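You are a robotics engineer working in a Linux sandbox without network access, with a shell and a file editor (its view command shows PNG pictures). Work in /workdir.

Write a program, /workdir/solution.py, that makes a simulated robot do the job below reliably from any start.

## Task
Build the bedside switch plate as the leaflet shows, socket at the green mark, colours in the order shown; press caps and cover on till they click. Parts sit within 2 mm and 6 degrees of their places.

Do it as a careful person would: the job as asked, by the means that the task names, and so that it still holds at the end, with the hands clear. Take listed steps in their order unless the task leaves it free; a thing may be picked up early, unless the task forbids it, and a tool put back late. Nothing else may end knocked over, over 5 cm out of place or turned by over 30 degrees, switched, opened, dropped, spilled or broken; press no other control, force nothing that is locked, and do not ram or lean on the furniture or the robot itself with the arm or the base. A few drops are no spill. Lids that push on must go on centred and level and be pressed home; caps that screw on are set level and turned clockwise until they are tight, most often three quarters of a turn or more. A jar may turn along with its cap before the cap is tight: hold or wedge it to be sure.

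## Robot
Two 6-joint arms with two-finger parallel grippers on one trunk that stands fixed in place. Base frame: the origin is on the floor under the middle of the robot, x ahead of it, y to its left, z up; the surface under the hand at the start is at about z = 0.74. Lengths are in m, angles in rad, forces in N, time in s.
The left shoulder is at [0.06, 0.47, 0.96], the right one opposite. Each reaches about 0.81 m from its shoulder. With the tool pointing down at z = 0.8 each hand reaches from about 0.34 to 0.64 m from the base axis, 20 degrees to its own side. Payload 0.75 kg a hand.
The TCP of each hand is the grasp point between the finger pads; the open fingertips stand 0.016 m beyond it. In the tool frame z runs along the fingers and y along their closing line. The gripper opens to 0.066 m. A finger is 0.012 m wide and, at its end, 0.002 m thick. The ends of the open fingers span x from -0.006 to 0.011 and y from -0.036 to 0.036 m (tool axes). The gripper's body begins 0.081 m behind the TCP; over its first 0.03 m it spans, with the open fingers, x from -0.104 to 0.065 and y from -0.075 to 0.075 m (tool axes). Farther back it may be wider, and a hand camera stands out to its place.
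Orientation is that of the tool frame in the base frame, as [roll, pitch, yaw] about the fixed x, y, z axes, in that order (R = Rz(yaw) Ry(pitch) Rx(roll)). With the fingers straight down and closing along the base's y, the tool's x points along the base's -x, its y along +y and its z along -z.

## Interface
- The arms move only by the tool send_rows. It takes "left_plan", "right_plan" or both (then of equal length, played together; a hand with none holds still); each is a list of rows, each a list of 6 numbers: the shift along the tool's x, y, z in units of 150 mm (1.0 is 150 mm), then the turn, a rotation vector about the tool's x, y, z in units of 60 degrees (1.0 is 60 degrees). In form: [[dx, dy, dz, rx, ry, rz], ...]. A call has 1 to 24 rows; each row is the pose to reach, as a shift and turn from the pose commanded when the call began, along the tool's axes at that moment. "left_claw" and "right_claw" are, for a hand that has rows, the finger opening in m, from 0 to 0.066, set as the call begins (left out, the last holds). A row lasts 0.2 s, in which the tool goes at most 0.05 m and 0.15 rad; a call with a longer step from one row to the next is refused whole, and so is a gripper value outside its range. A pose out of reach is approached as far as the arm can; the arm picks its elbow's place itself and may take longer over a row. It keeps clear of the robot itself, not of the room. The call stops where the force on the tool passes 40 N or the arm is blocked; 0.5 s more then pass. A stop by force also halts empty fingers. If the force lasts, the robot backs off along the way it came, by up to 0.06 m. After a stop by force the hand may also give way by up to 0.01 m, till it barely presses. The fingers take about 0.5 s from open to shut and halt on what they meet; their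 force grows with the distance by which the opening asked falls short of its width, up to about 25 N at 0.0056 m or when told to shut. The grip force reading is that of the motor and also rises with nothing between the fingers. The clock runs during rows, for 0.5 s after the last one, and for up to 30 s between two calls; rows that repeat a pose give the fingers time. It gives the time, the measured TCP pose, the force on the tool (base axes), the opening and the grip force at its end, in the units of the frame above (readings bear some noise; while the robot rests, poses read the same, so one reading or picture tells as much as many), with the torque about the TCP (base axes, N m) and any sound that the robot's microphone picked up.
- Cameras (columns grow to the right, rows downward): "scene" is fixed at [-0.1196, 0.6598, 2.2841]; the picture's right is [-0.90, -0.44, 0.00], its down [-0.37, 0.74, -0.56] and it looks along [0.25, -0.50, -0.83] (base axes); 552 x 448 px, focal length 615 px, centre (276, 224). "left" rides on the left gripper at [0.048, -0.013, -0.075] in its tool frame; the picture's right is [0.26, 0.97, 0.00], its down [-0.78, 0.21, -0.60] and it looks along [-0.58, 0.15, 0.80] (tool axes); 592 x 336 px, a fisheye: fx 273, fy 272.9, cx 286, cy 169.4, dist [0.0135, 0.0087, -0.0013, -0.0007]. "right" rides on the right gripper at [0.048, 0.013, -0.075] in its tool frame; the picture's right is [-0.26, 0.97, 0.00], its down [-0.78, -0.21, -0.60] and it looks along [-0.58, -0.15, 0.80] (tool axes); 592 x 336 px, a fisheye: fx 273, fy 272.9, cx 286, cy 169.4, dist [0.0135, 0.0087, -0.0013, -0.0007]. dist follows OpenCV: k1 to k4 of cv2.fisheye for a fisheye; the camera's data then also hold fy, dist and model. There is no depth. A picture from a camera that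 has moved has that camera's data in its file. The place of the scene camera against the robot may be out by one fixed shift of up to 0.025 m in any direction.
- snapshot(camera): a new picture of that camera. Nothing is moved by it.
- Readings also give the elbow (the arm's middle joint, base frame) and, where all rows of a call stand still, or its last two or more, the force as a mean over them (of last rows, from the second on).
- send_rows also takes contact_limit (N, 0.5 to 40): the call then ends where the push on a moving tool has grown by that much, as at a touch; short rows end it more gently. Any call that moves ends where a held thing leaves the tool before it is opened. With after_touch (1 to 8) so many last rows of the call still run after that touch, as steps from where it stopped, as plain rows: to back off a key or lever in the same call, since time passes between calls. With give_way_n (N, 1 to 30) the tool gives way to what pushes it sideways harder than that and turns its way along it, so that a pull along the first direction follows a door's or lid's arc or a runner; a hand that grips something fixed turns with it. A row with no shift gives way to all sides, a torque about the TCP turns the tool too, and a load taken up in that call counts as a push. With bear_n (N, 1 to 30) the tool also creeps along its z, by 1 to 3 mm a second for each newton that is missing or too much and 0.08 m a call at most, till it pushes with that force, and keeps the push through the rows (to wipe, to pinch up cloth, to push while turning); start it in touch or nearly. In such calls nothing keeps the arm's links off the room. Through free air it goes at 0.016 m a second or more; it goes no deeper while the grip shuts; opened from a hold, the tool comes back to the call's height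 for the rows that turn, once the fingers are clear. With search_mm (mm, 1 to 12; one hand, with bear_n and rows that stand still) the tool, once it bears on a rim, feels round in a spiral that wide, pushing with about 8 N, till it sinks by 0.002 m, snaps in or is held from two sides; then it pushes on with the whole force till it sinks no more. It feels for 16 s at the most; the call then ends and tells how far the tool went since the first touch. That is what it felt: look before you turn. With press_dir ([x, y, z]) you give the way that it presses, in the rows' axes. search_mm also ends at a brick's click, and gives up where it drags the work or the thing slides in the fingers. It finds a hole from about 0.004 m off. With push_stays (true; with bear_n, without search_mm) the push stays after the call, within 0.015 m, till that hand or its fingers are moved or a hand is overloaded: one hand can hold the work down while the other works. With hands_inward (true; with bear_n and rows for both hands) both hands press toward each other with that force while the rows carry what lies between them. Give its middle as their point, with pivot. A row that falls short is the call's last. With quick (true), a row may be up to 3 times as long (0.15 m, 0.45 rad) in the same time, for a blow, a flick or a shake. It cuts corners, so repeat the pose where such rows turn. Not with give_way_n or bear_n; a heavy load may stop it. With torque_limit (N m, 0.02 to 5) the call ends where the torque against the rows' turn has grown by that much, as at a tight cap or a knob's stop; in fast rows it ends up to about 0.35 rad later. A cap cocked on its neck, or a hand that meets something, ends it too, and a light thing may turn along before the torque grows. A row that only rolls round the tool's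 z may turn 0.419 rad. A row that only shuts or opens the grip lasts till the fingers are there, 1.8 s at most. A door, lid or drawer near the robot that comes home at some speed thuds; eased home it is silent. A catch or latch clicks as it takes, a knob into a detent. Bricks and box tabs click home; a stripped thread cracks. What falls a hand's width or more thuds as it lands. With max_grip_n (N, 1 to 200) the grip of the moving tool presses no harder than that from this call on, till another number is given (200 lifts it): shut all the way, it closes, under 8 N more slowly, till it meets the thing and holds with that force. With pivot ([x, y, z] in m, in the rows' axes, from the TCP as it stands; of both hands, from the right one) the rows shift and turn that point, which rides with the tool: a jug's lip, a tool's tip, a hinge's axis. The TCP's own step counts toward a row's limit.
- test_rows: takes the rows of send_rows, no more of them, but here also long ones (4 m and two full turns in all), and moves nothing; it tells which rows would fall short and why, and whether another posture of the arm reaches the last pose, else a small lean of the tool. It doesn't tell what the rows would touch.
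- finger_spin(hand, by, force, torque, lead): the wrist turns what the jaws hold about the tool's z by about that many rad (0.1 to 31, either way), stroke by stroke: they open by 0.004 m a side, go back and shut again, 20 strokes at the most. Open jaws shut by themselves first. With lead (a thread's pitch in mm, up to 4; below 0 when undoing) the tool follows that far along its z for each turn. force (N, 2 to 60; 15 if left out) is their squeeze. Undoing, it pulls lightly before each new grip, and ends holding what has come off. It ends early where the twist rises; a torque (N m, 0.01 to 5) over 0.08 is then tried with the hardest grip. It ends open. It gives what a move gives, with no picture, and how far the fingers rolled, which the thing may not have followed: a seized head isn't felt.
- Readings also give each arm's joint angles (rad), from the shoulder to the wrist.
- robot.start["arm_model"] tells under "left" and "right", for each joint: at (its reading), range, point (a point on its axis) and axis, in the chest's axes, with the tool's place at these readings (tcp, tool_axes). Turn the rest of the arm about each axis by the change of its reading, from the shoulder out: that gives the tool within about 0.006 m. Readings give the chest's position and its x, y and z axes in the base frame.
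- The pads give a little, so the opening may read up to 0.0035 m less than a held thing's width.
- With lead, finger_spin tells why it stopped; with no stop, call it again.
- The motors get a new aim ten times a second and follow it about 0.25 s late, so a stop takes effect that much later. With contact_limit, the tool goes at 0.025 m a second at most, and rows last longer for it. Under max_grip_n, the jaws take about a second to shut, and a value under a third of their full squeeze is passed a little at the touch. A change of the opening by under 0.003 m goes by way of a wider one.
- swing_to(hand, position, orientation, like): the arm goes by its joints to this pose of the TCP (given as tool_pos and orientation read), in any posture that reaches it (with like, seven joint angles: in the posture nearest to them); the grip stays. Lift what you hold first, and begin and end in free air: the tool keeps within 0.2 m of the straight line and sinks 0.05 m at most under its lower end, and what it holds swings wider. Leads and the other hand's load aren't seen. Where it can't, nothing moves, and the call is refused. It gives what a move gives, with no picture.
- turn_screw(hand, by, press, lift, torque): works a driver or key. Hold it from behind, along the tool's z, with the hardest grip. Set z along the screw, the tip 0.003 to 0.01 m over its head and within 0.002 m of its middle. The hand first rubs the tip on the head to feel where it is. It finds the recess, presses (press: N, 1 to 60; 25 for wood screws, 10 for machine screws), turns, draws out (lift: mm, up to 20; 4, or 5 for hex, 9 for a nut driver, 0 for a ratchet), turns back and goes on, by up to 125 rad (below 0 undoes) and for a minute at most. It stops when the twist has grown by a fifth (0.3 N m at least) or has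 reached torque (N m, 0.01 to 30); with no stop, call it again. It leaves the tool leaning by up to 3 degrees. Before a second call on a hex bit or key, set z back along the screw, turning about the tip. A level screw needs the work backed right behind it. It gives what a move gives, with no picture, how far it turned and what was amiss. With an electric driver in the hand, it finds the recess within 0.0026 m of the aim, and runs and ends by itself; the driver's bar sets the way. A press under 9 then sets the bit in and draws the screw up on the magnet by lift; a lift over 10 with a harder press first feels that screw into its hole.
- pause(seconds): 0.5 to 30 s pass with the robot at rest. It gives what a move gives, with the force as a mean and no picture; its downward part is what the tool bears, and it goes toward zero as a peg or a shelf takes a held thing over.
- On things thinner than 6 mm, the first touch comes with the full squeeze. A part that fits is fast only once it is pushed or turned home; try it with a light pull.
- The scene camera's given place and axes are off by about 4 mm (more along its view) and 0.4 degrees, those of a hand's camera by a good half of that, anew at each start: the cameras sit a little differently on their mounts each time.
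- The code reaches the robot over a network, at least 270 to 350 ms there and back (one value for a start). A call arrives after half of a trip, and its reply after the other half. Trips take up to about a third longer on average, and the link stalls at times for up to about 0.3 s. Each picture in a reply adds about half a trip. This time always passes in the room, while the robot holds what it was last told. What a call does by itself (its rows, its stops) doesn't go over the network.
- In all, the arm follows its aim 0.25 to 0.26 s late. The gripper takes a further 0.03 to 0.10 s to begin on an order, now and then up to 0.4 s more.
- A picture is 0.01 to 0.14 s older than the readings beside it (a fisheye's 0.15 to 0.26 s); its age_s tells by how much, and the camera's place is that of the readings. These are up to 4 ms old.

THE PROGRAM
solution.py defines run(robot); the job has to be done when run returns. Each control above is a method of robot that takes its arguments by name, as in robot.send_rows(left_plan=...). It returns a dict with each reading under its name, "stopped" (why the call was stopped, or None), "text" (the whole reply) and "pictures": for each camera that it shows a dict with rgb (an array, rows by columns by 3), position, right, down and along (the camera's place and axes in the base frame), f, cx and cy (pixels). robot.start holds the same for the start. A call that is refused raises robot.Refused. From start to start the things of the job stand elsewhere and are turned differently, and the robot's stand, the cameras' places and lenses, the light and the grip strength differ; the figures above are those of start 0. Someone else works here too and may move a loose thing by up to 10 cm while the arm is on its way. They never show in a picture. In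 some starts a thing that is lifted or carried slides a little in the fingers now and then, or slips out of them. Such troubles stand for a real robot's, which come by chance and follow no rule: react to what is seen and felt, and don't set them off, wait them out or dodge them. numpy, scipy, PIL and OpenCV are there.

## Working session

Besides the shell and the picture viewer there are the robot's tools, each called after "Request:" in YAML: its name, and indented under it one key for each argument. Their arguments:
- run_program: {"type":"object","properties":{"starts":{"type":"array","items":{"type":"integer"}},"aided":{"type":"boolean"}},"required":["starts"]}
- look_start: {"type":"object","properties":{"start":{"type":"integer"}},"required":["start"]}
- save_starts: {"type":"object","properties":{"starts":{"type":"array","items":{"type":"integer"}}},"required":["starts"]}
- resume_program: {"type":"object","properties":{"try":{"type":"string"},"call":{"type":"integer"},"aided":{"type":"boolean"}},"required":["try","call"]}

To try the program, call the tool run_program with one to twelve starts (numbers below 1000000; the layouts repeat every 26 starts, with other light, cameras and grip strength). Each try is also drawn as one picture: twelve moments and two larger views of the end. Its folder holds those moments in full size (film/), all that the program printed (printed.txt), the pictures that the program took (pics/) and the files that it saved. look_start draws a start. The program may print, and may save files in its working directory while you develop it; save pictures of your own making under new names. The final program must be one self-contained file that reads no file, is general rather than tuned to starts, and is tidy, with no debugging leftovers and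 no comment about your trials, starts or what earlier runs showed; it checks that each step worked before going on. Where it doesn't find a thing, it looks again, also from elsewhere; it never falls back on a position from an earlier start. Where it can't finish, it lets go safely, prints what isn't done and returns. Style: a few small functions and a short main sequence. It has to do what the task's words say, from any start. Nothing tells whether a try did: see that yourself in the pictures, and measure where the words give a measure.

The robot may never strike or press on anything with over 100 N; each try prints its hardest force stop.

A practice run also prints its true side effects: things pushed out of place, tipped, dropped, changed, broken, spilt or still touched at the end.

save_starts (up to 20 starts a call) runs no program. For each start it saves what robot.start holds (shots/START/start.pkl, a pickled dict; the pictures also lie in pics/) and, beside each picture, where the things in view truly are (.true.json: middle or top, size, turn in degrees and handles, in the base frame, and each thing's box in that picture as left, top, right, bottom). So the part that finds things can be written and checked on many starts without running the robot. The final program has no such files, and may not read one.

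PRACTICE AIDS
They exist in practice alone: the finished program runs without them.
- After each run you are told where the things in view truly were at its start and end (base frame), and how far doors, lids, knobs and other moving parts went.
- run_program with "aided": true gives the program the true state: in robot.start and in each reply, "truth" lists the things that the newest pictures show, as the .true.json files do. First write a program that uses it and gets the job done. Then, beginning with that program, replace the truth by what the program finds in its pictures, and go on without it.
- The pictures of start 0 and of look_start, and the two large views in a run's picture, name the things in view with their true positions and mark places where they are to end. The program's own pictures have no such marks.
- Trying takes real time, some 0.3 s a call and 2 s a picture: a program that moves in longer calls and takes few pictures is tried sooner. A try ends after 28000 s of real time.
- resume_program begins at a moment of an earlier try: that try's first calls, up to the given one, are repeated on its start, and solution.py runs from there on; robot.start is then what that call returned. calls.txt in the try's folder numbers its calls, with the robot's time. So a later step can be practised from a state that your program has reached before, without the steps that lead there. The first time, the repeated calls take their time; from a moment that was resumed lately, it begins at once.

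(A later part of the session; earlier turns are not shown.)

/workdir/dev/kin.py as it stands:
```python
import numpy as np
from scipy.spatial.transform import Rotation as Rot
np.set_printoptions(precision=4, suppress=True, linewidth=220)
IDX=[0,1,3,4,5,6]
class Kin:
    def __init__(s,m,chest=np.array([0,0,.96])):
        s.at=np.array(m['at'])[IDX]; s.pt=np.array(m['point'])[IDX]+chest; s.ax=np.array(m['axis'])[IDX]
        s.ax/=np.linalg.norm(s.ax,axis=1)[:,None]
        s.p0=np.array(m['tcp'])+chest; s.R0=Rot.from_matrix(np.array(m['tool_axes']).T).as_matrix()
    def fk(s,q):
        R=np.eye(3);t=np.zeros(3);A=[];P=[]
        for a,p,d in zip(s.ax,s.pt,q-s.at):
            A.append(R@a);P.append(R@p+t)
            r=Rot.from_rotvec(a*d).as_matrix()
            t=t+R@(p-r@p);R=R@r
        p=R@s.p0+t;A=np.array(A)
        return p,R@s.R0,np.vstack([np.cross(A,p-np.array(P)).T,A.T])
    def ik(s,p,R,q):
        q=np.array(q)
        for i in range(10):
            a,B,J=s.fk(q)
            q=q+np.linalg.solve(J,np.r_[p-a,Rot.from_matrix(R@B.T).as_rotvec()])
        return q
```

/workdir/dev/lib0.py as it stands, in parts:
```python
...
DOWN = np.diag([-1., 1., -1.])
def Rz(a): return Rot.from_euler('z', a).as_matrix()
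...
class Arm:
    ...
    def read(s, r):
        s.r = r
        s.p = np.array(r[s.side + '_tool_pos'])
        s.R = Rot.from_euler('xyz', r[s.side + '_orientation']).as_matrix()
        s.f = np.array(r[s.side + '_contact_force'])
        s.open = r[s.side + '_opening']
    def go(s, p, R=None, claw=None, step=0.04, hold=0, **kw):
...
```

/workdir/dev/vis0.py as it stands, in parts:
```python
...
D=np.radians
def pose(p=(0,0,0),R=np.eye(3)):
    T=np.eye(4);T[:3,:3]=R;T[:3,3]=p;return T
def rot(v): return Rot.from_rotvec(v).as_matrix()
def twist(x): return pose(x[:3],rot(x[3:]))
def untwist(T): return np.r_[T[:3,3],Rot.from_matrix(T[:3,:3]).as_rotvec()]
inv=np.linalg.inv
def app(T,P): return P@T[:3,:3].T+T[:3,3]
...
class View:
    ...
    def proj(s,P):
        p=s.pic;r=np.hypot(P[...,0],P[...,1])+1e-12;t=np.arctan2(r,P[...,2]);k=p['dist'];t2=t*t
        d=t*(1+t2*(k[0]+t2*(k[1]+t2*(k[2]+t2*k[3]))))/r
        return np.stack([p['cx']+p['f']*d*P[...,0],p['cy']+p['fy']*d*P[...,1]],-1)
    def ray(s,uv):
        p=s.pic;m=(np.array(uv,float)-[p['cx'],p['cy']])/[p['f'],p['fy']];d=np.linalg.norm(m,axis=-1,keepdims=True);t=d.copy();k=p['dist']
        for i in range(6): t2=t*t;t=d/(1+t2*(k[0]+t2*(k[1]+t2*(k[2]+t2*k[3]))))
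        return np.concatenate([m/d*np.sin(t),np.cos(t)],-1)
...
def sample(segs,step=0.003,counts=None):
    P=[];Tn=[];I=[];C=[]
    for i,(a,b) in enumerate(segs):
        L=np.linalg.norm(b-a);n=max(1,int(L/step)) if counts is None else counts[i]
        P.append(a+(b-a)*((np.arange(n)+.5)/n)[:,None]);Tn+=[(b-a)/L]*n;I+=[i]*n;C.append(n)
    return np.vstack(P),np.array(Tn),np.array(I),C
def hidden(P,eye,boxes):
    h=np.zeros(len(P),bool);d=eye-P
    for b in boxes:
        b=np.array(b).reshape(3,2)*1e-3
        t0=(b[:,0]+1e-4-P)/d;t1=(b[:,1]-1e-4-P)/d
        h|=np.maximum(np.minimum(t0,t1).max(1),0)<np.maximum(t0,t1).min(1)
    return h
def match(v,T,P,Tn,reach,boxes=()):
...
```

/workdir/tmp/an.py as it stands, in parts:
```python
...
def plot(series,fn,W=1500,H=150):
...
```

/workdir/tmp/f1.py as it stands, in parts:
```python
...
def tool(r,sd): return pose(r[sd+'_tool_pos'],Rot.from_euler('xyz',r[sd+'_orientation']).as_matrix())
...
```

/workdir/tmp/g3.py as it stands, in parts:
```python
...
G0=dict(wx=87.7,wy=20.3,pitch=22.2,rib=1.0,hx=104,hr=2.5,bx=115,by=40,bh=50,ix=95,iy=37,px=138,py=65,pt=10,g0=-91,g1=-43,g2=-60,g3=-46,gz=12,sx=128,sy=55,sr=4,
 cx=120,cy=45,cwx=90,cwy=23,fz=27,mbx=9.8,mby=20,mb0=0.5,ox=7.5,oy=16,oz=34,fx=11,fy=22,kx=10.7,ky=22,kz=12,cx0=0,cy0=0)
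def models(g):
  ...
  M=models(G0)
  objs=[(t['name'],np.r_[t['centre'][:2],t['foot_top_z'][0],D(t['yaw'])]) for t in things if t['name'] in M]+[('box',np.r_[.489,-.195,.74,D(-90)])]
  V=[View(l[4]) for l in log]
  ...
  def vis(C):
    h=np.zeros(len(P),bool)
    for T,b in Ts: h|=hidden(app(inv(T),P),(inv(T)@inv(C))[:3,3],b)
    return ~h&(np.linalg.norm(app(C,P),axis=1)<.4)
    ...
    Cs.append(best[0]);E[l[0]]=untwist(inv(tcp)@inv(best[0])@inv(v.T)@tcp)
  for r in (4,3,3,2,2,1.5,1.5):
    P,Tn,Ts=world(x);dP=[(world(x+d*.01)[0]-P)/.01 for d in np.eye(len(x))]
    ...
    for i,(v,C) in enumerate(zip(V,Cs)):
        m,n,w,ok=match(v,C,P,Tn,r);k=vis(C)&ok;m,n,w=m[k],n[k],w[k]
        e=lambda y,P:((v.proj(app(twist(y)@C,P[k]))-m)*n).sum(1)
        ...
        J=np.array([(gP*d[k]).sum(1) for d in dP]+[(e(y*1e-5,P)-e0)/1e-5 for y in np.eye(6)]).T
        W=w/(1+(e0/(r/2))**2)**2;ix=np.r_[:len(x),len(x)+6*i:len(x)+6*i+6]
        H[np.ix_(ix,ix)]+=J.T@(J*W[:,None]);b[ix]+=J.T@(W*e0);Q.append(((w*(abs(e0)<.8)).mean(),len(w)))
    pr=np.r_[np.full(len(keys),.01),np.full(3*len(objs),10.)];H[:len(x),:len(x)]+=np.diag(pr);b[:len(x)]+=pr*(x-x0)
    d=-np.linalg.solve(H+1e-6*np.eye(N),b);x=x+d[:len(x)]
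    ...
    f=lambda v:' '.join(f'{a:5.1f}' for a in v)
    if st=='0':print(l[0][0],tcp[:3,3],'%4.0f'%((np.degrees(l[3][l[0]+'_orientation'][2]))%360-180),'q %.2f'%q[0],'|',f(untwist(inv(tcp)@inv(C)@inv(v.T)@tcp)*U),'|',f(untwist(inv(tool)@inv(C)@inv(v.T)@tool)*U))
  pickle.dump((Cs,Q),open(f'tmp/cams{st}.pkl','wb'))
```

View /workdir/tmp/a.png

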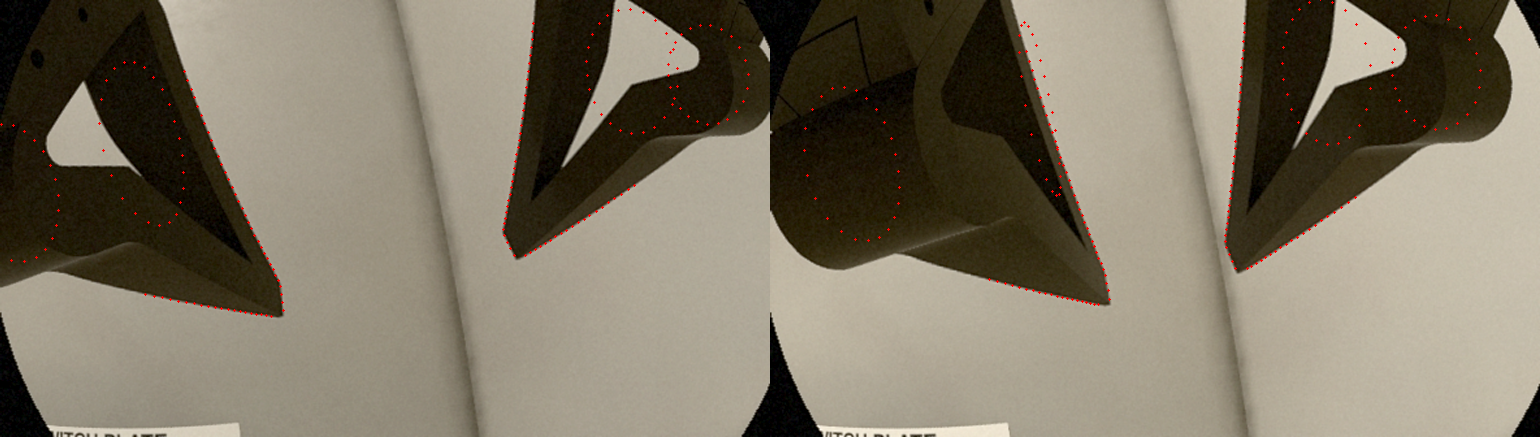

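```bash
cd /workdir; export OMP_NUM_THREADS=1; python3 - <<'E'
s=open('tmp/g3.py').read()
s=s.replace("cx0=0,cy0=0)","lf=0,lcx=0,lcy=0,lk=0,rf=0,rcx=0,rcy=0,rk=0)\nG0.update(by=39.5,iy=36.5,px=137.5,py=63.5,g3=-47.5,gz=13,sx=127.3,sy=53.2,cwx=89.3,cwy=23.3,fz=26.5,mbx=9.6,mby=19.7,mb0=.9,ox=7,oy=15,kx=10.4,ky=21.5)")
s=s.replace("np.r_[.489,-.195,.74,D(-90)]","np.r_[.487,-.1935,.74,D(-90)]")
s=s.replace("        W=w/(1+(e0/(r/2))**2)**2;ix","""        j=keys.index(log[i][0][0]+'f');du=v.proj(app(C,P[k]))-[286,169.4]
        J[:,j]=(du*n).sum(1)/273;J[:,j+1:j+3]=n;J[:,j+3]=(du*n).sum(1)*(du**2).sum(1)/273**2*1e-3
        W=w/(1+(e0/(r/2))**2)**2;ix""")
s=s.replace("        m,n,w,ok=match(v,C,P,Tn,r);k=vis(C)&ok;","        j=keys.index(log[i][0][0]+'f');v.pic.update(f=273+x[j],fy=272.9+x[j],cx=286+x[j+1],cy=169.4+x[j+2]);v.pic['dist']=np.array([0.0135+x[j+3]*1e-3,0.0087,-0.0013,-0.0007])\n        m,n,w,ok=match(v,C,P,Tn,r);k=vis(C)&ok;")
s=s.replace("if st=='0':print","if 0:print").replace("(4,3,3,2,2,1.5,1.5)","(4,3,3,2,2,2,2,1.5,1.5,1.5)")
open('tmp/g3.py','w').write(s)
E
(python3 tmp/g3.py 0; python3 tmp/g3.py 52) > tmp/o1 & python3 tmp/g3.py 26; wait; cat tmp/o1
```

```text
wx=87.89 wy=20.44 pitch=22.21 rib=0.92 hx=104.08 hr=2.51 bx=113.18 by=38.99 bh=51.22 ix=94.35 iy=36.15 px=135.27 py=62.31 pt=11.21 g0=-90.24 g1=-41.36 g2=-60.51 g3=-47.49 gz=15.33 sx=125.25 sy=52.09 sr=4.59 cx=119.33 cy=44.84 cwx=89.42 cwy=23.44 fz=26.12 mbx=9.47 mby=19.65 mb0=0.77 ox=6.99 oy=14.83 oz=33.69 fx=10.95 fy=22.15 kx=10.26 ky=21.54 kz=11.44 lf=0.46 lcx=-1.37 lcy=0.02 lk=-1.30 rf=-0.00 rcx=-0.76 rcy=-0.35 rk=1.03
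box [-1.36  2.5   0.03]
wx=87.86 wy=20.44 pitch=22.20 rib=0.94 hx=104.06 hr=2.41 bx=113.60 by=38.99 bh=51.21 ix=94.77 iy=36.09 px=135.64 py=62.30 pt=11.25 g0=-90.66 g1=-41.80 g2=-60.41 g3=-47.45 gz=15.23 sx=125.60 sy=52.00 sr=4.52 cx=119.58 cy=44.76 cwx=89.38 cwy=23.42 fz=25.99 mbx=9.44 mby=19.62 mb0=0.59 ox=6.98 oy=14.79 oz=33.54 fx=11.00 fy=22.11 kx=9.73 ky=21.40 kz=11.60 lf=0.41 lcx=-1.04 lcy=-0.09 lk=-1.69 rf=0.06 rcx=-0.73 rcy=-0.30 rk=0.40
box [-1.37  2.25  0.06]
wx=87.75 wy=20.35 pitch=22.20 rib=1.03 hx=104.04 hr=2.26 bx=113.29 by=38.94 bh=50.99 ix=94.38 iy=35.82 px=135.32 py=62.29 pt=11.01 g0=-90.23 g1=-42.06 g2=-60.45 g3=-47.47 gz=15.08 sx=125.37 sy=52.10 sr=4.66 cx=119.34 cy=44.67 cwx=89.65 cwy=23.59 fz=25.96 mbx=9.41 mby=19.54 mb0=0.56 ox=6.95 oy=14.65 oz=33.30 fx=11.04 fy=22.16 kx=9.66 ky=21.20 kz=11.23 lf=0.14 lcx=-1.03 lcy=0.08 lk=-1.42 rf=-0.04 rcx=-0.71 rcy=0.06 rk=0.92
box [-1.4   2.52  0.02]
```

```bash
cd /workdir; export OMP_NUM_THREADS=1; sed -i "s/p\['cx'\]+p\['f'\]/p['cx']-.5+p['f']/; s/p\['cy'\]+p\['fy'\]/p['cy']-.5+p['fy']/; s/-\[p\['cx'\],p\['cy'\]\])/+.5-[p['cx'],p['cy']])/" dev/vis0.py
cat > tmp/b1.py <<'E'
import sys;sys.path[:0]=['dev','tmp']
from kin import *
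from vis0 import *
from g3 import models,G0
from an import plot
import json
G0.update(wx=87.85,wy=20.4,rib=.94,hr=2.4,bx=113.6,by=39,bh=51.1,ix=94.6,iy=36.1,px=135.6,py=62.3,pt=11.2,g0=-90.4,g1=-41.8,g2=-60.4,g3=-47.5,gz=15.2,sx=125.5,sy=52,sr=4.5,cx=119.5,cy=44.8,cwx=89.4,cwy=23.4)
things=json.load(open('shots/0/pics/000_scene.true.json'))['things'];M=models(G0)
objs=[(t['name'],np.r_[t['centre'][:2],t['foot_top_z'][0],D(t['yaw'])]) for t in things if t['name'] in M]+[('box',np.r_[.4856,-.191,.74,D(-90)])]
P=[];Tn=[];Ts=[]
for nm,p in objs:
    T=pose(p[:3],rot([0,0,p[3]]));a,b,_,_=sample(M[nm][0]);P.append(app(T,a));Tn.append(b@T[:3,:3].T);Ts.append((T,M[nm][1]))
P=np.vstack(P);Tn=np.vstack(Tn)
def vis(C):
    h=np.zeros(len(P),bool)
    for T,b in Ts: h|=hidden(app(inv(T),P),(inv(T)@inv(C))[:3,3],b)
    return ~h&(np.linalg.norm(app(C,P),axis=1)<.4)
def fitv(v,C,reaches):
    for r in reaches:
        m,n,w,ok=match(v,C,P,Tn,r);k=vis(C);w=w*k;ok=ok&k
        for it in range(2):
            e=lambda x:((v.proj(app(twist(x)@C,P))-m)*n).sum(1)
            e0=e(np.zeros(6));J=np.array([(e(x*1e-5)-e0)/1e-5 for x in np.eye(6)]).T
            W=w/(1+(e0/(r/2))**2)**2
            C=twist(-np.linalg.solve(J.T@(J*W[:,None])+np.diag([1e4]*3+[1e2]*3),J.T@(W*e0)))@C
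    return C,(w*(abs(e0)<.8)).sum()/max(ok.sum(),1),ok.sum()
ser=[]
for st in (0,26):
    S,log=pickle.load(open(f'runs/006_start{st}/views.pkl','rb'));K=Kin(S['arm_model']['right'])
    free=cv2.erode((log[5][4]['rgb'].max(2)>70).astype(np.uint8),np.ones((9,9)))>0
    E=np.array([0,.003,.002,D(-1.5),D(-2.5),D(3)]);rng=np.random.default_rng(0);out=[]
    for l in log[10:]:
        v=View(l[4]);v.free=free;r=l[3];tcp=pose(r['right_tool_pos']);tool=pose(r['right_tool_pos'],Rot.from_euler('xyz',r['right_orientation']).as_matrix())
        c=max((fitv(v,inv(tcp@twist(E*(t<1)+(t>0)*rng.normal(0,1,6)*[.003,.003,.003,.04,.04,.04])@inv(tcp)@v.T),(20,14,10,7,5,3,2,2) if l[5]<0 else (8,5,3,3,2,2,2)) for t in range(20 if l[5]<0 else 1)),key=lambda c:c[1])
        E=untwist(inv(tcp)@inv(c[0])@inv(v.T)@tcp);Tt=inv(c[0])@inv(twist(np.array([.0477,.0128,-.0751,-.4485,-.5828,1.7589])))
        if l[5]<0:print(E*U,c[1])
        q=np.array(r['right_joint angles'])[IDX]
        out.append((l[5],K.ik(l[1],l[2],q),q,K.ik(Tt[:3,3],Tt[:3,:3],q),K.ik(tool[:3,3],tool[:3,:3],q)))
    A=np.array([o[1:] for o in out])*1e3;A-=A[0]
    ser+=[(f'{st} j{j}',[A[:,0,j],A[:,1,j],A[:,2,j]]) for j in range(6)]
    pickle.dump(A,open(f'tmp/A{st}.pkl','wb'))
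plot(ser,'tmp/a.png',1500,125)
E
python3 tmp/b1.py
```

```text
[ 1.68  1.42  0.46 -1.71 -2.15  2.87] 0.798096932771005
[ 1.48  2.9  -5.63 -1.87 -2.17  2.73] 0.7976005361398635
```

View /workdir/tmp/a.png

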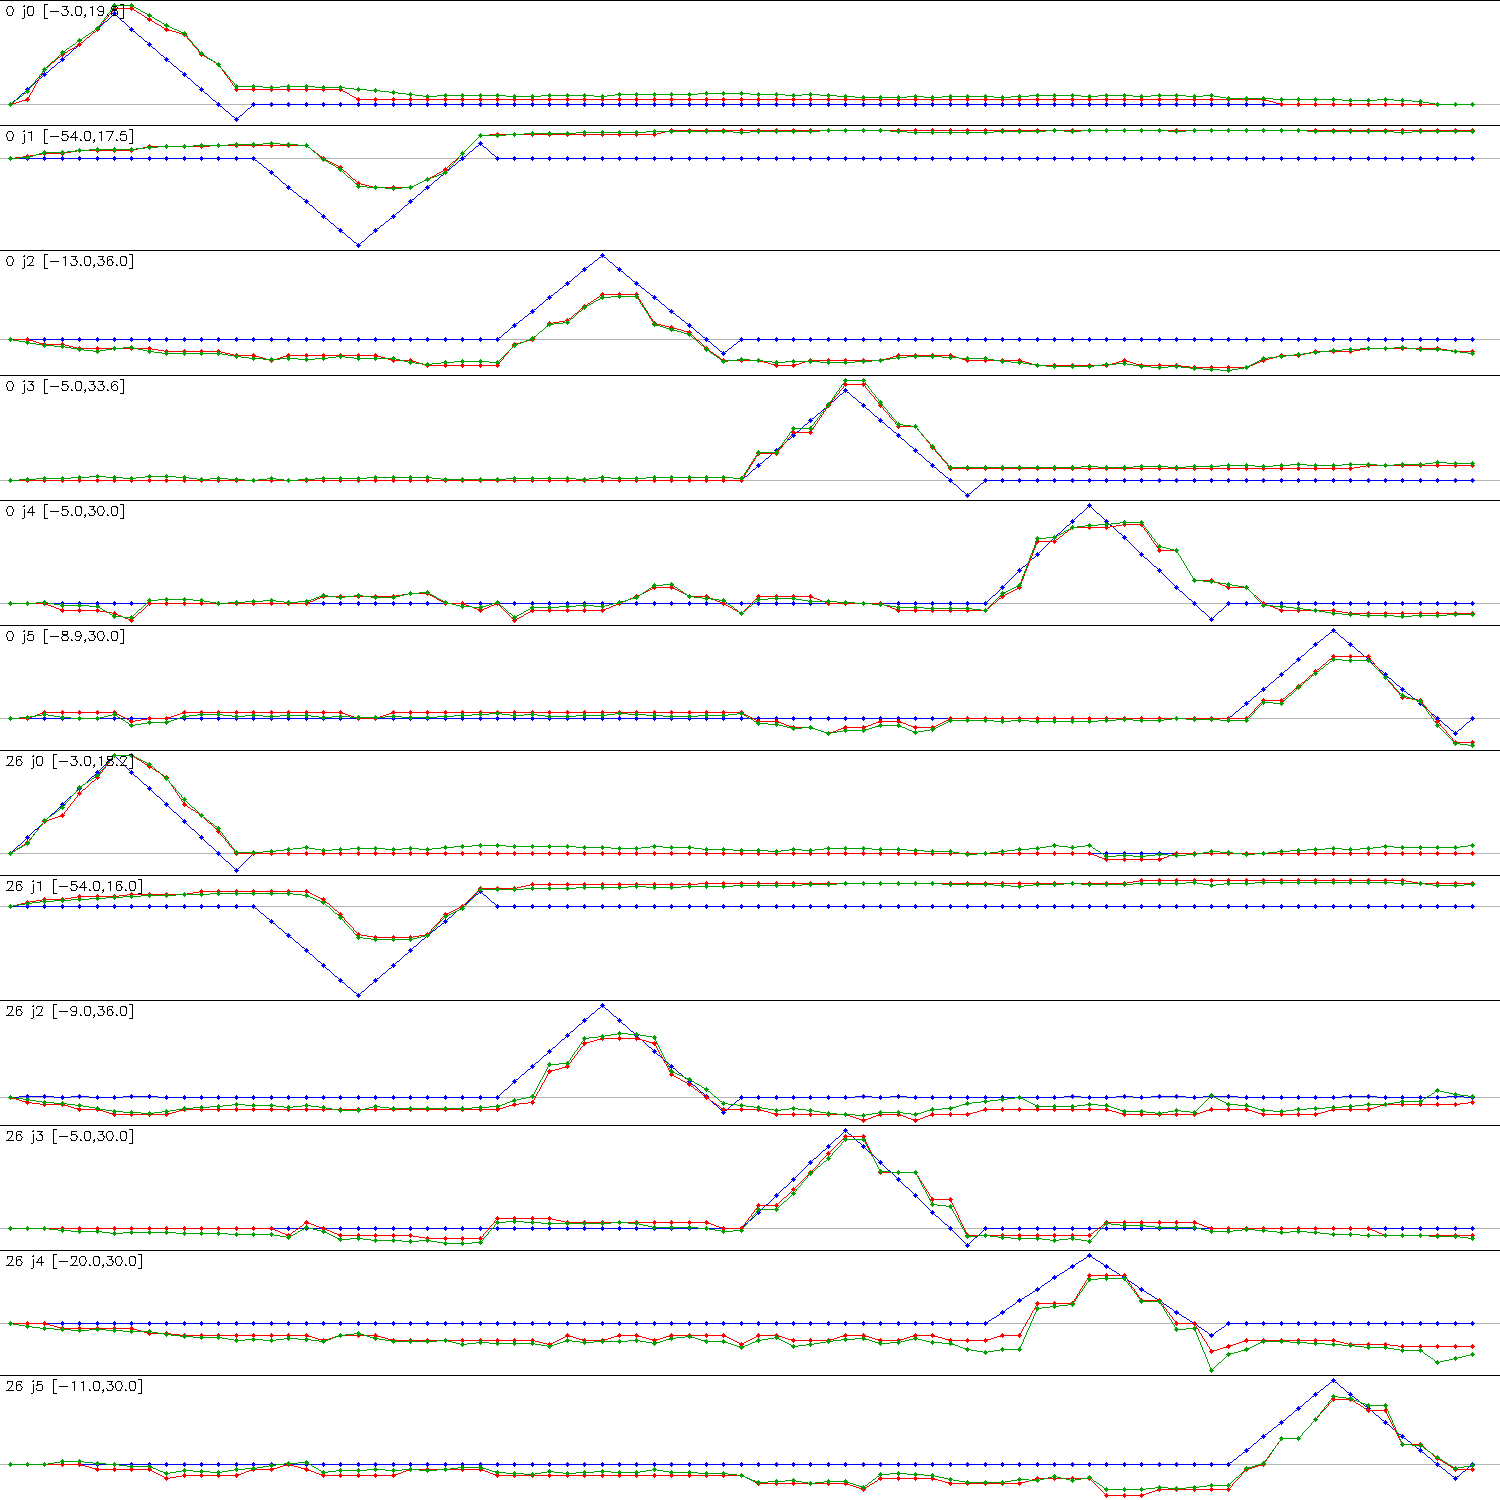

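```bash
cd /workdir; export OMP_NUM_THREADS=1
sed -i 's/pr=np.r_\[np.full(len(keys),.01),/pr=np.r_[np.full(len(keys)-8,.01),np.full(8,1e8),/' tmp/g3.py
(python3 tmp/g3.py 0; python3 tmp/g3.py 52) > tmp/o1 & python3 tmp/g3.py 26; wait
cat > tmp/c1.py <<'E'
import sys;sys.path[:0]=['dev','tmp']
from kin import *
from vis0 import *
for st in (0,26,52):
  log=pickle.load(open(f'runs/005_start{st}/views.pkl','rb'));Cs,Q=pickle.load(open(f'tmp/cams{st}.pkl','rb'))
  S=pickle.load(open('shots/0/start.pkl','rb'))
  for sd in ('right','left'):
    K=Kin(S['arm_model'][sd]);dat=[]
    for l,C,q in zip(log,Cs,Q):
        if l[0]==sd and q[0]>.5:
            r=l[3];tool=pose(r[sd+'_tool_pos'],Rot.from_euler('xyz',r[sd+'_orientation']).as_matrix())
            dat.append((K.ik(tool[:3,3],tool[:3,:3],np.array(r[sd+'_joint angles'])[IDX]),inv(tool)@View(l[4]).T,inv(C)))
    def res(x):
        o=[]
        for q,M,T in dat:
            J=K.fk(q)[2]
            p,R,_=K.fk(q+x[:6]-J[2]*np.r_[0,x[12:14],0,0,0]);Tp=pose(p+x[14:17],R)
            Tt=T@inv(M@twist(x[6:12]))
            o.append(np.r_[Tt[:3,3]-Tp[:3,3],Rot.from_matrix(Tt[:3,:3]@R.T).as_rotvec()]*U*[1,1,1,3,3,3])
        return np.r_[np.ravel(o),x/sg*.5]
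    for flex,base in ((1e-6,1e-6),(.05,1e-6),(.05,.02)):
        sg=np.r_[[.1]*6,.0012,.0012,.003,[.003]*3,flex,flex,[base]*3]
        o=least_squares(res,np.zeros(17),x_scale=sg);print(st,sd[0],' '.join(f'{a:5.1f}' for a in o.x*1e3),'|',np.sqrt((o.fun[:-17].reshape(-1,6)**2).mean(0))/[1,1,1,3,3,3])
E
python3 tmp/c1.py
```

```text
wx=87.90 wy=20.46 pitch=22.20 rib=0.93 hx=104.06 hr=2.48 bx=113.29 by=38.90 bh=51.30 ix=94.41 iy=36.05 px=135.33 py=62.15 pt=11.28 g0=-90.40 g1=-41.73 g2=-60.36 g3=-47.37 gz=15.42 sx=125.36 sy=52.08 sr=4.60 cx=119.36 cy=44.84 cwx=89.34 cwy=23.40 fz=26.05 mbx=9.45 mby=19.63 mb0=0.60 ox=6.99 oy=14.80 oz=33.61 fx=10.98 fy=22.13 kx=10.06 ky=21.49 kz=11.62 lf=-0.00 lcx=-0.00 lcy=0.00 lk=-0.00 rf=0.00 rcx=-0.00 rcy=0.00 rk=0.00
box [-1.51  2.51  0.05]
0 r  25.2  -0.1   4.3 -49.6 -22.9   0.0  -0.9   0.1  -0.6  -1.3   1.5   1.4   0.0   0.0  -0.0   0.0   0.0 | [0.64 0.67 0.58 0.16 0.17 0.07]
0 r  25.3 -10.9   8.0 -49.6 -20.7   0.0  -0.9  -0.5   0.2  -1.1   1.4   1.4  18.8 -16.5  -0.0   0.0   0.0 | [0.56 0.65 0.44 0.15 0.21 0.07]
0 r  18.2  13.8  -7.0 -49.9 -25.8  -6.9  -1.1  -1.9   2.3  -1.2   1.4   1.4  -9.8  17.1  -3.8   1.2   6.0 | [0.33 0.42 0.42 0.16 0.16 0.07]
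0 l  21.3  -0.8   9.7 -39.7 -33.1 -20.9  -0.0   0.7  -3.5  -0.2   1.2   0.9   0.0   0.0  -0.0  -0.0   0.0 | [0.43 0.42 0.35 0.11 0.06 0.04]
0 l  21.4  -4.7  10.2 -39.8 -33.0 -20.8  -0.0   0.6  -3.3  -0.1   1.2   0.9   6.2  -0.8  -0.0  -0.0   0.0 | [0.44 0.42 0.32 0.11 0.06 0.04]
0 l   9.7   9.5   6.5 -39.5 -36.5 -32.2   0.4   0.5  -3.0  -0.5   0.9   0.6  -3.5  -8.2  -6.3  -2.3   3.4 | [0.15 0.15 0.22 0.04 0.03 0.03]
26 r  26.8  -4.1  -0.1 -49.2 -13.0   2.9  -0.4  -3.7   7.4  -0.5  -0.5  -0.3   0.0   0.0  -0.0   0.0  -0.0 | [1.36 2.47 1.65 0.15 0.35 0.13]
26 r  26.9 -25.9   2.9 -49.2  -8.8   2.9  -0.4  -4.9   9.2   0.0  -0.6  -0.4  36.6 -12.6  -0.0   0.0  -0.0 | [1.37 2.34 1.42 0.15 0.4  0.13]
26 r  13.9 -40.9  -3.9 -49.7   8.8 -10.4  -0.7   1.8   0.7   0.3  -0.4  -0.1  62.2 -44.0  -5.9   2.9 -16.0 | [0.96 2.03 1.26 0.17 0.46 0.18]
26 l  20.6  -1.0  12.3 -38.5 -34.8 -19.2   1.0   0.3   4.5  -4.9   0.5   0.1   0.0   0.0  -0.0  -0.0  -0.0 | [0.36 0.39 0.34 0.11 0.07 0.04]
26 l  20.8  -6.8  12.1 -38.7 -34.6 -19.1   1.0   0.1   4.8  -4.6   0.5  -0.0   9.1   1.7  -0.0  -0.0  -0.0 | [0.35 0.37 0.28 0.11 0.06 0.04]
26 l  10.6   1.6  10.4 -38.4 -33.5 -29.4   1.4   0.4   4.6  -4.8   0.2  -0.3   6.1 -21.8  -5.6  -1.7   0.8 | [0.15 0.1  0.15 0.06 0.04 0.04]
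52 r  25.9  -4.8  -5.2 -46.8  -6.3  -0.2  -1.0  -3.8   3.9  -4.1   1.7   1.3   0.0   0.0  -0.0   0.0  -0.0 | [1.59 5.11 2.04 0.28 0.41 0.17]
52 r  26.0 -26.2 -13.8 -46.7  -3.4  -0.2  -0.9  -5.1   5.9  -3.5   1.1   0.9  32.8  41.2  -0.0   0.0  -0.0 | [1.73 4.88 1.83 0.29 0.5  0.17]
52 r  -0.7 -34.0 -33.2 -47.8  24.5 -27.2  -1.1   4.9  -6.8  -2.9   1.5   1.4  57.8 -11.4 -13.0   5.0 -22.7 | [1.18 4.3  1.54 0.27 0.56 0.25]
52 l  19.6  -2.3  12.9 -38.4 -33.8 -22.7   1.1   1.5  -0.1  -0.1   0.4  -0.1   0.0   0.0  -0.0  -0.0   0.0 | [0.35 0.42 0.44 0.11 0.07 0.03]
52 l  19.7  -9.5  14.0 -38.6 -33.4 -22.6   1.1   1.3   0.3   0.2   0.3  -0.2  11.6  -2.4  -0.0  -0.0  -0.0 | [0.36 0.43 0.36 0.11 0.06 0.03]
52 l   9.1   5.4   9.6 -38.3 -35.5 -33.2   1.4   1.3   0.6  -0.1   0.1  -0.5   2.0 -16.2  -6.0  -1.6   3.0 | [0.18 0.19 0.28 0.06 0.03 0.03]
```

```bash
cd /workdir
cat > dev/e5.py <<'E'
def run(robot):
    R = Arm(robot, 'right')
    K = Kin(robot.start['arm_model']['right'])
    R0 = Rz(D(88)) @ DOWN
    r = robot.swing_to(hand='right', position=[0.4, -0.35, 0.98], orientation=list(Rot.from_matrix(R0).as_euler('xyz')))
    print(r['text'][:0], r['stopped'], r['right_tool_pos'], r['t'])
    R.read(r); R.cp, R.cR = np.array([0.4, -0.35, 0.98]), R0
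    log = []
    def q_now(): return K.ik(R.p, R.R, np.array(R.r['right_joint angles'])[IDX])
    def play(Q, tag, qd):
        rows = []
        q0 = q_now()
        for q in Q:
            p, M, _ = K.fk(q)
            rows.append(list(R.cR.T @ (p - R.cp) / .15) + list(Rot.from_matrix(R.cR.T @ M).as_rotvec() / D(60)))
        R.read(robot.send_rows(right_plan=rows)); R.cp, R.cR = p, M
        log.append((tag, q0, qd, Q[-1], q_now(), R.p - K.fk(qd)[0], R.f, R.r['t']))
    P0 = np.array([0.5, -0.25, 0.87])
    R.go(P0, hold=4)
    C = np.array([0, -19, -7, 0, 0, 0]) * 1e-3
    H = np.array([2.5, 17, 7, 3, 4, 3]) * 1e-3
    rng = np.random.default_rng(1)
    for tag in ('lead', 'dither1', 'dither2', 'kick'):
        for i in range(14):
            q = q_now()
            qd = K.ik(P0 + rng.uniform(-.002, .002, 3), R0, q)
            s = np.sign(qd - q) * (abs(qd - q) > .0007)
            if tag == 'lead': Q = [qd + C + H * s] * 2
            if tag == 'kick': Q = [qd + C + H * s * 1.4] + [qd + C + H * s * .5]
            A = np.array([3, 5, 8, 8, 10, 8]) * 1e-3
            if tag == 'dither1': Q = [qd + C + (-1) ** k * (H + A * (1.5 - k / 5)).clip(0) for k in range(10)] + [qd + C]
            if tag == 'dither2': Q = [qd + C + (-1) ** (k // 2) * (H + A * (.7 - k // 2 / 5)).clip(0) for k in range(12)] + [qd + C]
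            play(Q, tag, qd)
    for i in range(10):
        qd = K.ik(P0, R0, q_now()); up = qd + np.array([0, -12, 0, 0, 10, 0]) * 1e-3
        s = np.sign(qd - up)
        play([up + C - H * s] * 2, 'up', up)
        play([up + C + H * s + (qd - up) * k / 3 for k in range(4)], 'down', qd)
    pickle.dump(log, open('ctl.pkl', 'wb'))
    r = R.go([0.7, -0.45, 0.95])
    print(r['stopped'], [l for l in r['text'].split('\n') if not l.startswith(('left_', 'right_', 'chest'))])
E
cat dev/lib0.py dev/kin.py dev/e5.py > solution.py
```

```text
(no output)
```

Request:
run_program:
  starts: [0]
  aided: true

```text
start 0: the program ran to its end; ended at 158 s after 79 calls; force stops 0; side effects: none; picture: runs/007_start0/film.png
truly, at the start (base frame, m): grid frame middle [0.321, -0.034, 0.754], turned -89.0 degrees; wide socket module middle [0.576, -0.003, 0.757], turned -110.0 degrees; pilot lamp module middle [0.507, -0.001, 0.757], turned -91.0 degrees; switch module middle [0.486, 0.063, 0.757], turned -85.0 degrees; switch module middle [0.423, 0.041, 0.757], turned -85.0 degrees; switch module middle [0.435, 0.176, 0.757], turned -83.0 degrees; switch module middle [0.366, 0.131, 0.757], turned -49.0 degrees; switch module middle [0.511, 0.136, 0.757], turned -89.0 degrees; socket face middle [0.488, -0.482, 0.746], turned -101.0 degrees; orange lens middle [0.42, -0.453, 0.746], turned -91.0 degrees; red rocker middle [0.407, -0.535, 0.746], turned -84.0 degrees; black rocker middle [0.488, -0.427, 0.746], turned -97.0 degrees; white rocker middle [0.263, -0.499, 0.746], turned -116.0 degrees; blue rocker middle [0.536, -0.553, 0.746], turned -100.0 degrees; black rocker middle [0.428, -0.372, 0.746], turned -124.0 degrees; cover plate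 middle [0.324, -0.332, 0.757], turned -92.0 degrees
truly, at the end (base frame, m): grid frame middle [0.321, -0.034, 0.754], turned -89.0 degrees; wide socket module middle [0.576, -0.003, 0.757], turned -110.0 degrees; pilot lamp module middle [0.507, -0.001, 0.757], turned -91.0 degrees; switch module middle [0.486, 0.063, 0.757], turned -85.0 degrees; switch module middle [0.423, 0.041, 0.757], turned -85.0 degrees; switch module middle [0.435, 0.176, 0.757], turned -83.0 degrees; switch module middle [0.366, 0.131, 0.757], turned -49.0 degrees; switch module middle [0.511, 0.136, 0.757], turned -89.0 degrees; socket face middle [0.488, -0.482, 0.746], turned -101.0 degrees; orange lens middle [0.42, -0.453, 0.746], turned -91.0 degrees; red rocker middle [0.407, -0.535, 0.746], turned -84.0 degrees; black rocker middle [0.488, -0.427, 0.746], turned -97.0 degrees; white rocker middle [0.263, -0.499, 0.746], turned -116.0 degrees; blue rocker middle [0.536, -0.553, 0.746], turned -100.0 degrees; black rocker middle [0.428, -0.372, 0.746], turned -124.0 degrees; cover plate middle [0.324, -0.332, 0.757], turned -92.0 degrees
 None [0.396, -0.3515, 0.9754] 2.0
None ['t: 158.0', 'right hand out of reach, approached as far as the arm can: row 6 (row 6: the arm is stretched; short by 0.017 m and 0.0 rad)', "right joints allow a turn about the tool's z of: [4.363, -1.571]"]
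```

```bash
cd /workdir; cat > tmp/ctl.py <<'E'
import pickle,sys,numpy as np
np.set_printoptions(precision=2, suppress=True, linewidth=220)
log=pickle.load(open(sys.argv[1]+'/ctl.pkl','rb'))
for tag in dict.fromkeys(l[0] for l in log):
    L=[l for l in log if l[0]==tag][1:]
    e=np.array([l[4]-l[2] for l in L])*1e3;p=np.array([l[5] for l in L])*1e3
    print(tag,'mean',e.mean(0),'sd',e.std(0),'pos',p.mean(0),p.std(0),'dt %.1f'%np.mean(np.diff([l[7] for l in L])))
    if tag in sys.argv[2:]:
        for l in L: print(' '.join(f'{a:5.1f}' for a in (l[2]-l[1])*1e3),'|',' '.join(f'{a:5.1f}' for a in (l[4]-l[1])*1e3),'|',l[5]*1e3)
E
python3 tmp/ctl.py runs/007_start0 lead
```

```text
lead mean [-0.47  4.43 -2.2   0.25 -0.2  -1.49] sd [1.03 2.8  3.59 0.49 3.73 2.53] pos [ 0.37 -0.02 -1.57] [0.64 0.45 1.52] dt 1.2
 -6.5  -4.0  10.6   0.1  -0.3  -4.9 |  -8.5  -0.1   3.7   0.3   3.1  -8.6 | [ 1.41 -0.35  0.01]
  3.1  -5.4   7.8  -0.2  -2.7   4.9 |   1.9  -1.4   5.6   0.0  -4.3   1.9 | [ 0.79 -0.24 -1.4 ]
  6.6 -11.4  15.2  -0.2  -4.2   8.4 |   6.3  -4.1  13.8  -0.2  -5.9   6.4 | [ 0.19 -0.11 -3.15]
 -0.5  -2.2  -4.0   0.0   2.1   1.2 |  -0.3  -1.9  -8.8  -0.3   6.1   4.8 | [0.58 0.35 1.19]
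 -5.4  -3.3   8.6   0.3  -4.8  -8.8 |  -4.5   0.3  11.2  -0.0 -11.6  -4.4 | [-0.01  0.46 -2.51]
  0.9  -7.6  -0.6   0.3   8.7  -2.5 |   1.4  -1.1  -0.5   0.6   2.7  -3.8 | [ 0.39  0.55 -3.2 ]
  0.8  -5.4  -5.2  -0.3  10.1   2.6 |   0.2  -2.0  -8.4   0.5  11.2  -0.0 | [ 0.48  0.06 -0.82]
 -0.1   8.3 -11.2  -0.8   1.6   1.9 |  -0.2  10.3  -7.7   0.2   1.9  -0.3 | [-1.25 -0.5  -1.96]
 -1.5 -15.6  14.4  -1.0  -4.6   0.6 |  -1.4  -6.4  13.9  -1.4  -5.6  -0.9 | [-0.41 -0.24 -4.38]
 -1.3  -4.9  -2.2   0.4  -0.7   0.3 |  -0.5  -1.2  -8.0   1.2   2.9  -0.9 | [ 0.44  0.84 -0.19]
  1.8   0.8  -6.3  -0.8   4.1   3.8 |  -0.2   0.2  -4.0   0.3  -0.0  -0.3 | [ 0.49 -0.65 -0.37]
  4.1  -6.2  16.2  -1.1  -7.6   6.2 |   2.0   0.0   8.2  -1.1  -1.8   2.4 | [ 1.14 -0.61 -0.84]
  2.9  -7.4   4.3   0.1  -1.1   4.6 |   2.6   0.7  -0.1   0.0  -0.5   2.6 | [ 0.55  0.13 -2.71]
dither1 mean [ 0.01  3.27  1.83 -0.27 -1.38  0.42] sd [2.09 4.56 4.42 1.49 2.71 2.91] pos [-0.51 -0.3  -2.11] [1.31 0.76 2.54] dt 3.0
dither2 mean [-0.09  5.52 -2.31  0.11 -0.12 -0.52] sd [1.94 2.46 4.82 1.27 2.97 2.48] pos [ 0.22  0.08 -2.07] [1.26 0.88 1.51] dt 3.4
kick mean [ 0.56  3.93 -1.3  -0.53 -1.61  1.67] sd [1.34 2.54 3.17 0.59 2.68 1.91] pos [ 0.25  0.32 -1.57] [0.75 0.58 1.48] dt 1.2
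up mean [ 0.33  8.49 -5.05 -0.95  4.8   2.53] sd [0.9  2.64 1.47 0.56 3.76 1.29] pos [-0.12 -0.07 -2.75] [0.44 0.42 1.24] dt 2.8
down mean [ 0.71  3.94 -4.04 -0.8  -0.33  2.53] sd [0.66 1.85 1.6  0.69 1.81 0.81] pos [ 0.77  0.61 -0.81] [0.43 0.26 0.86] dt 2.8
```

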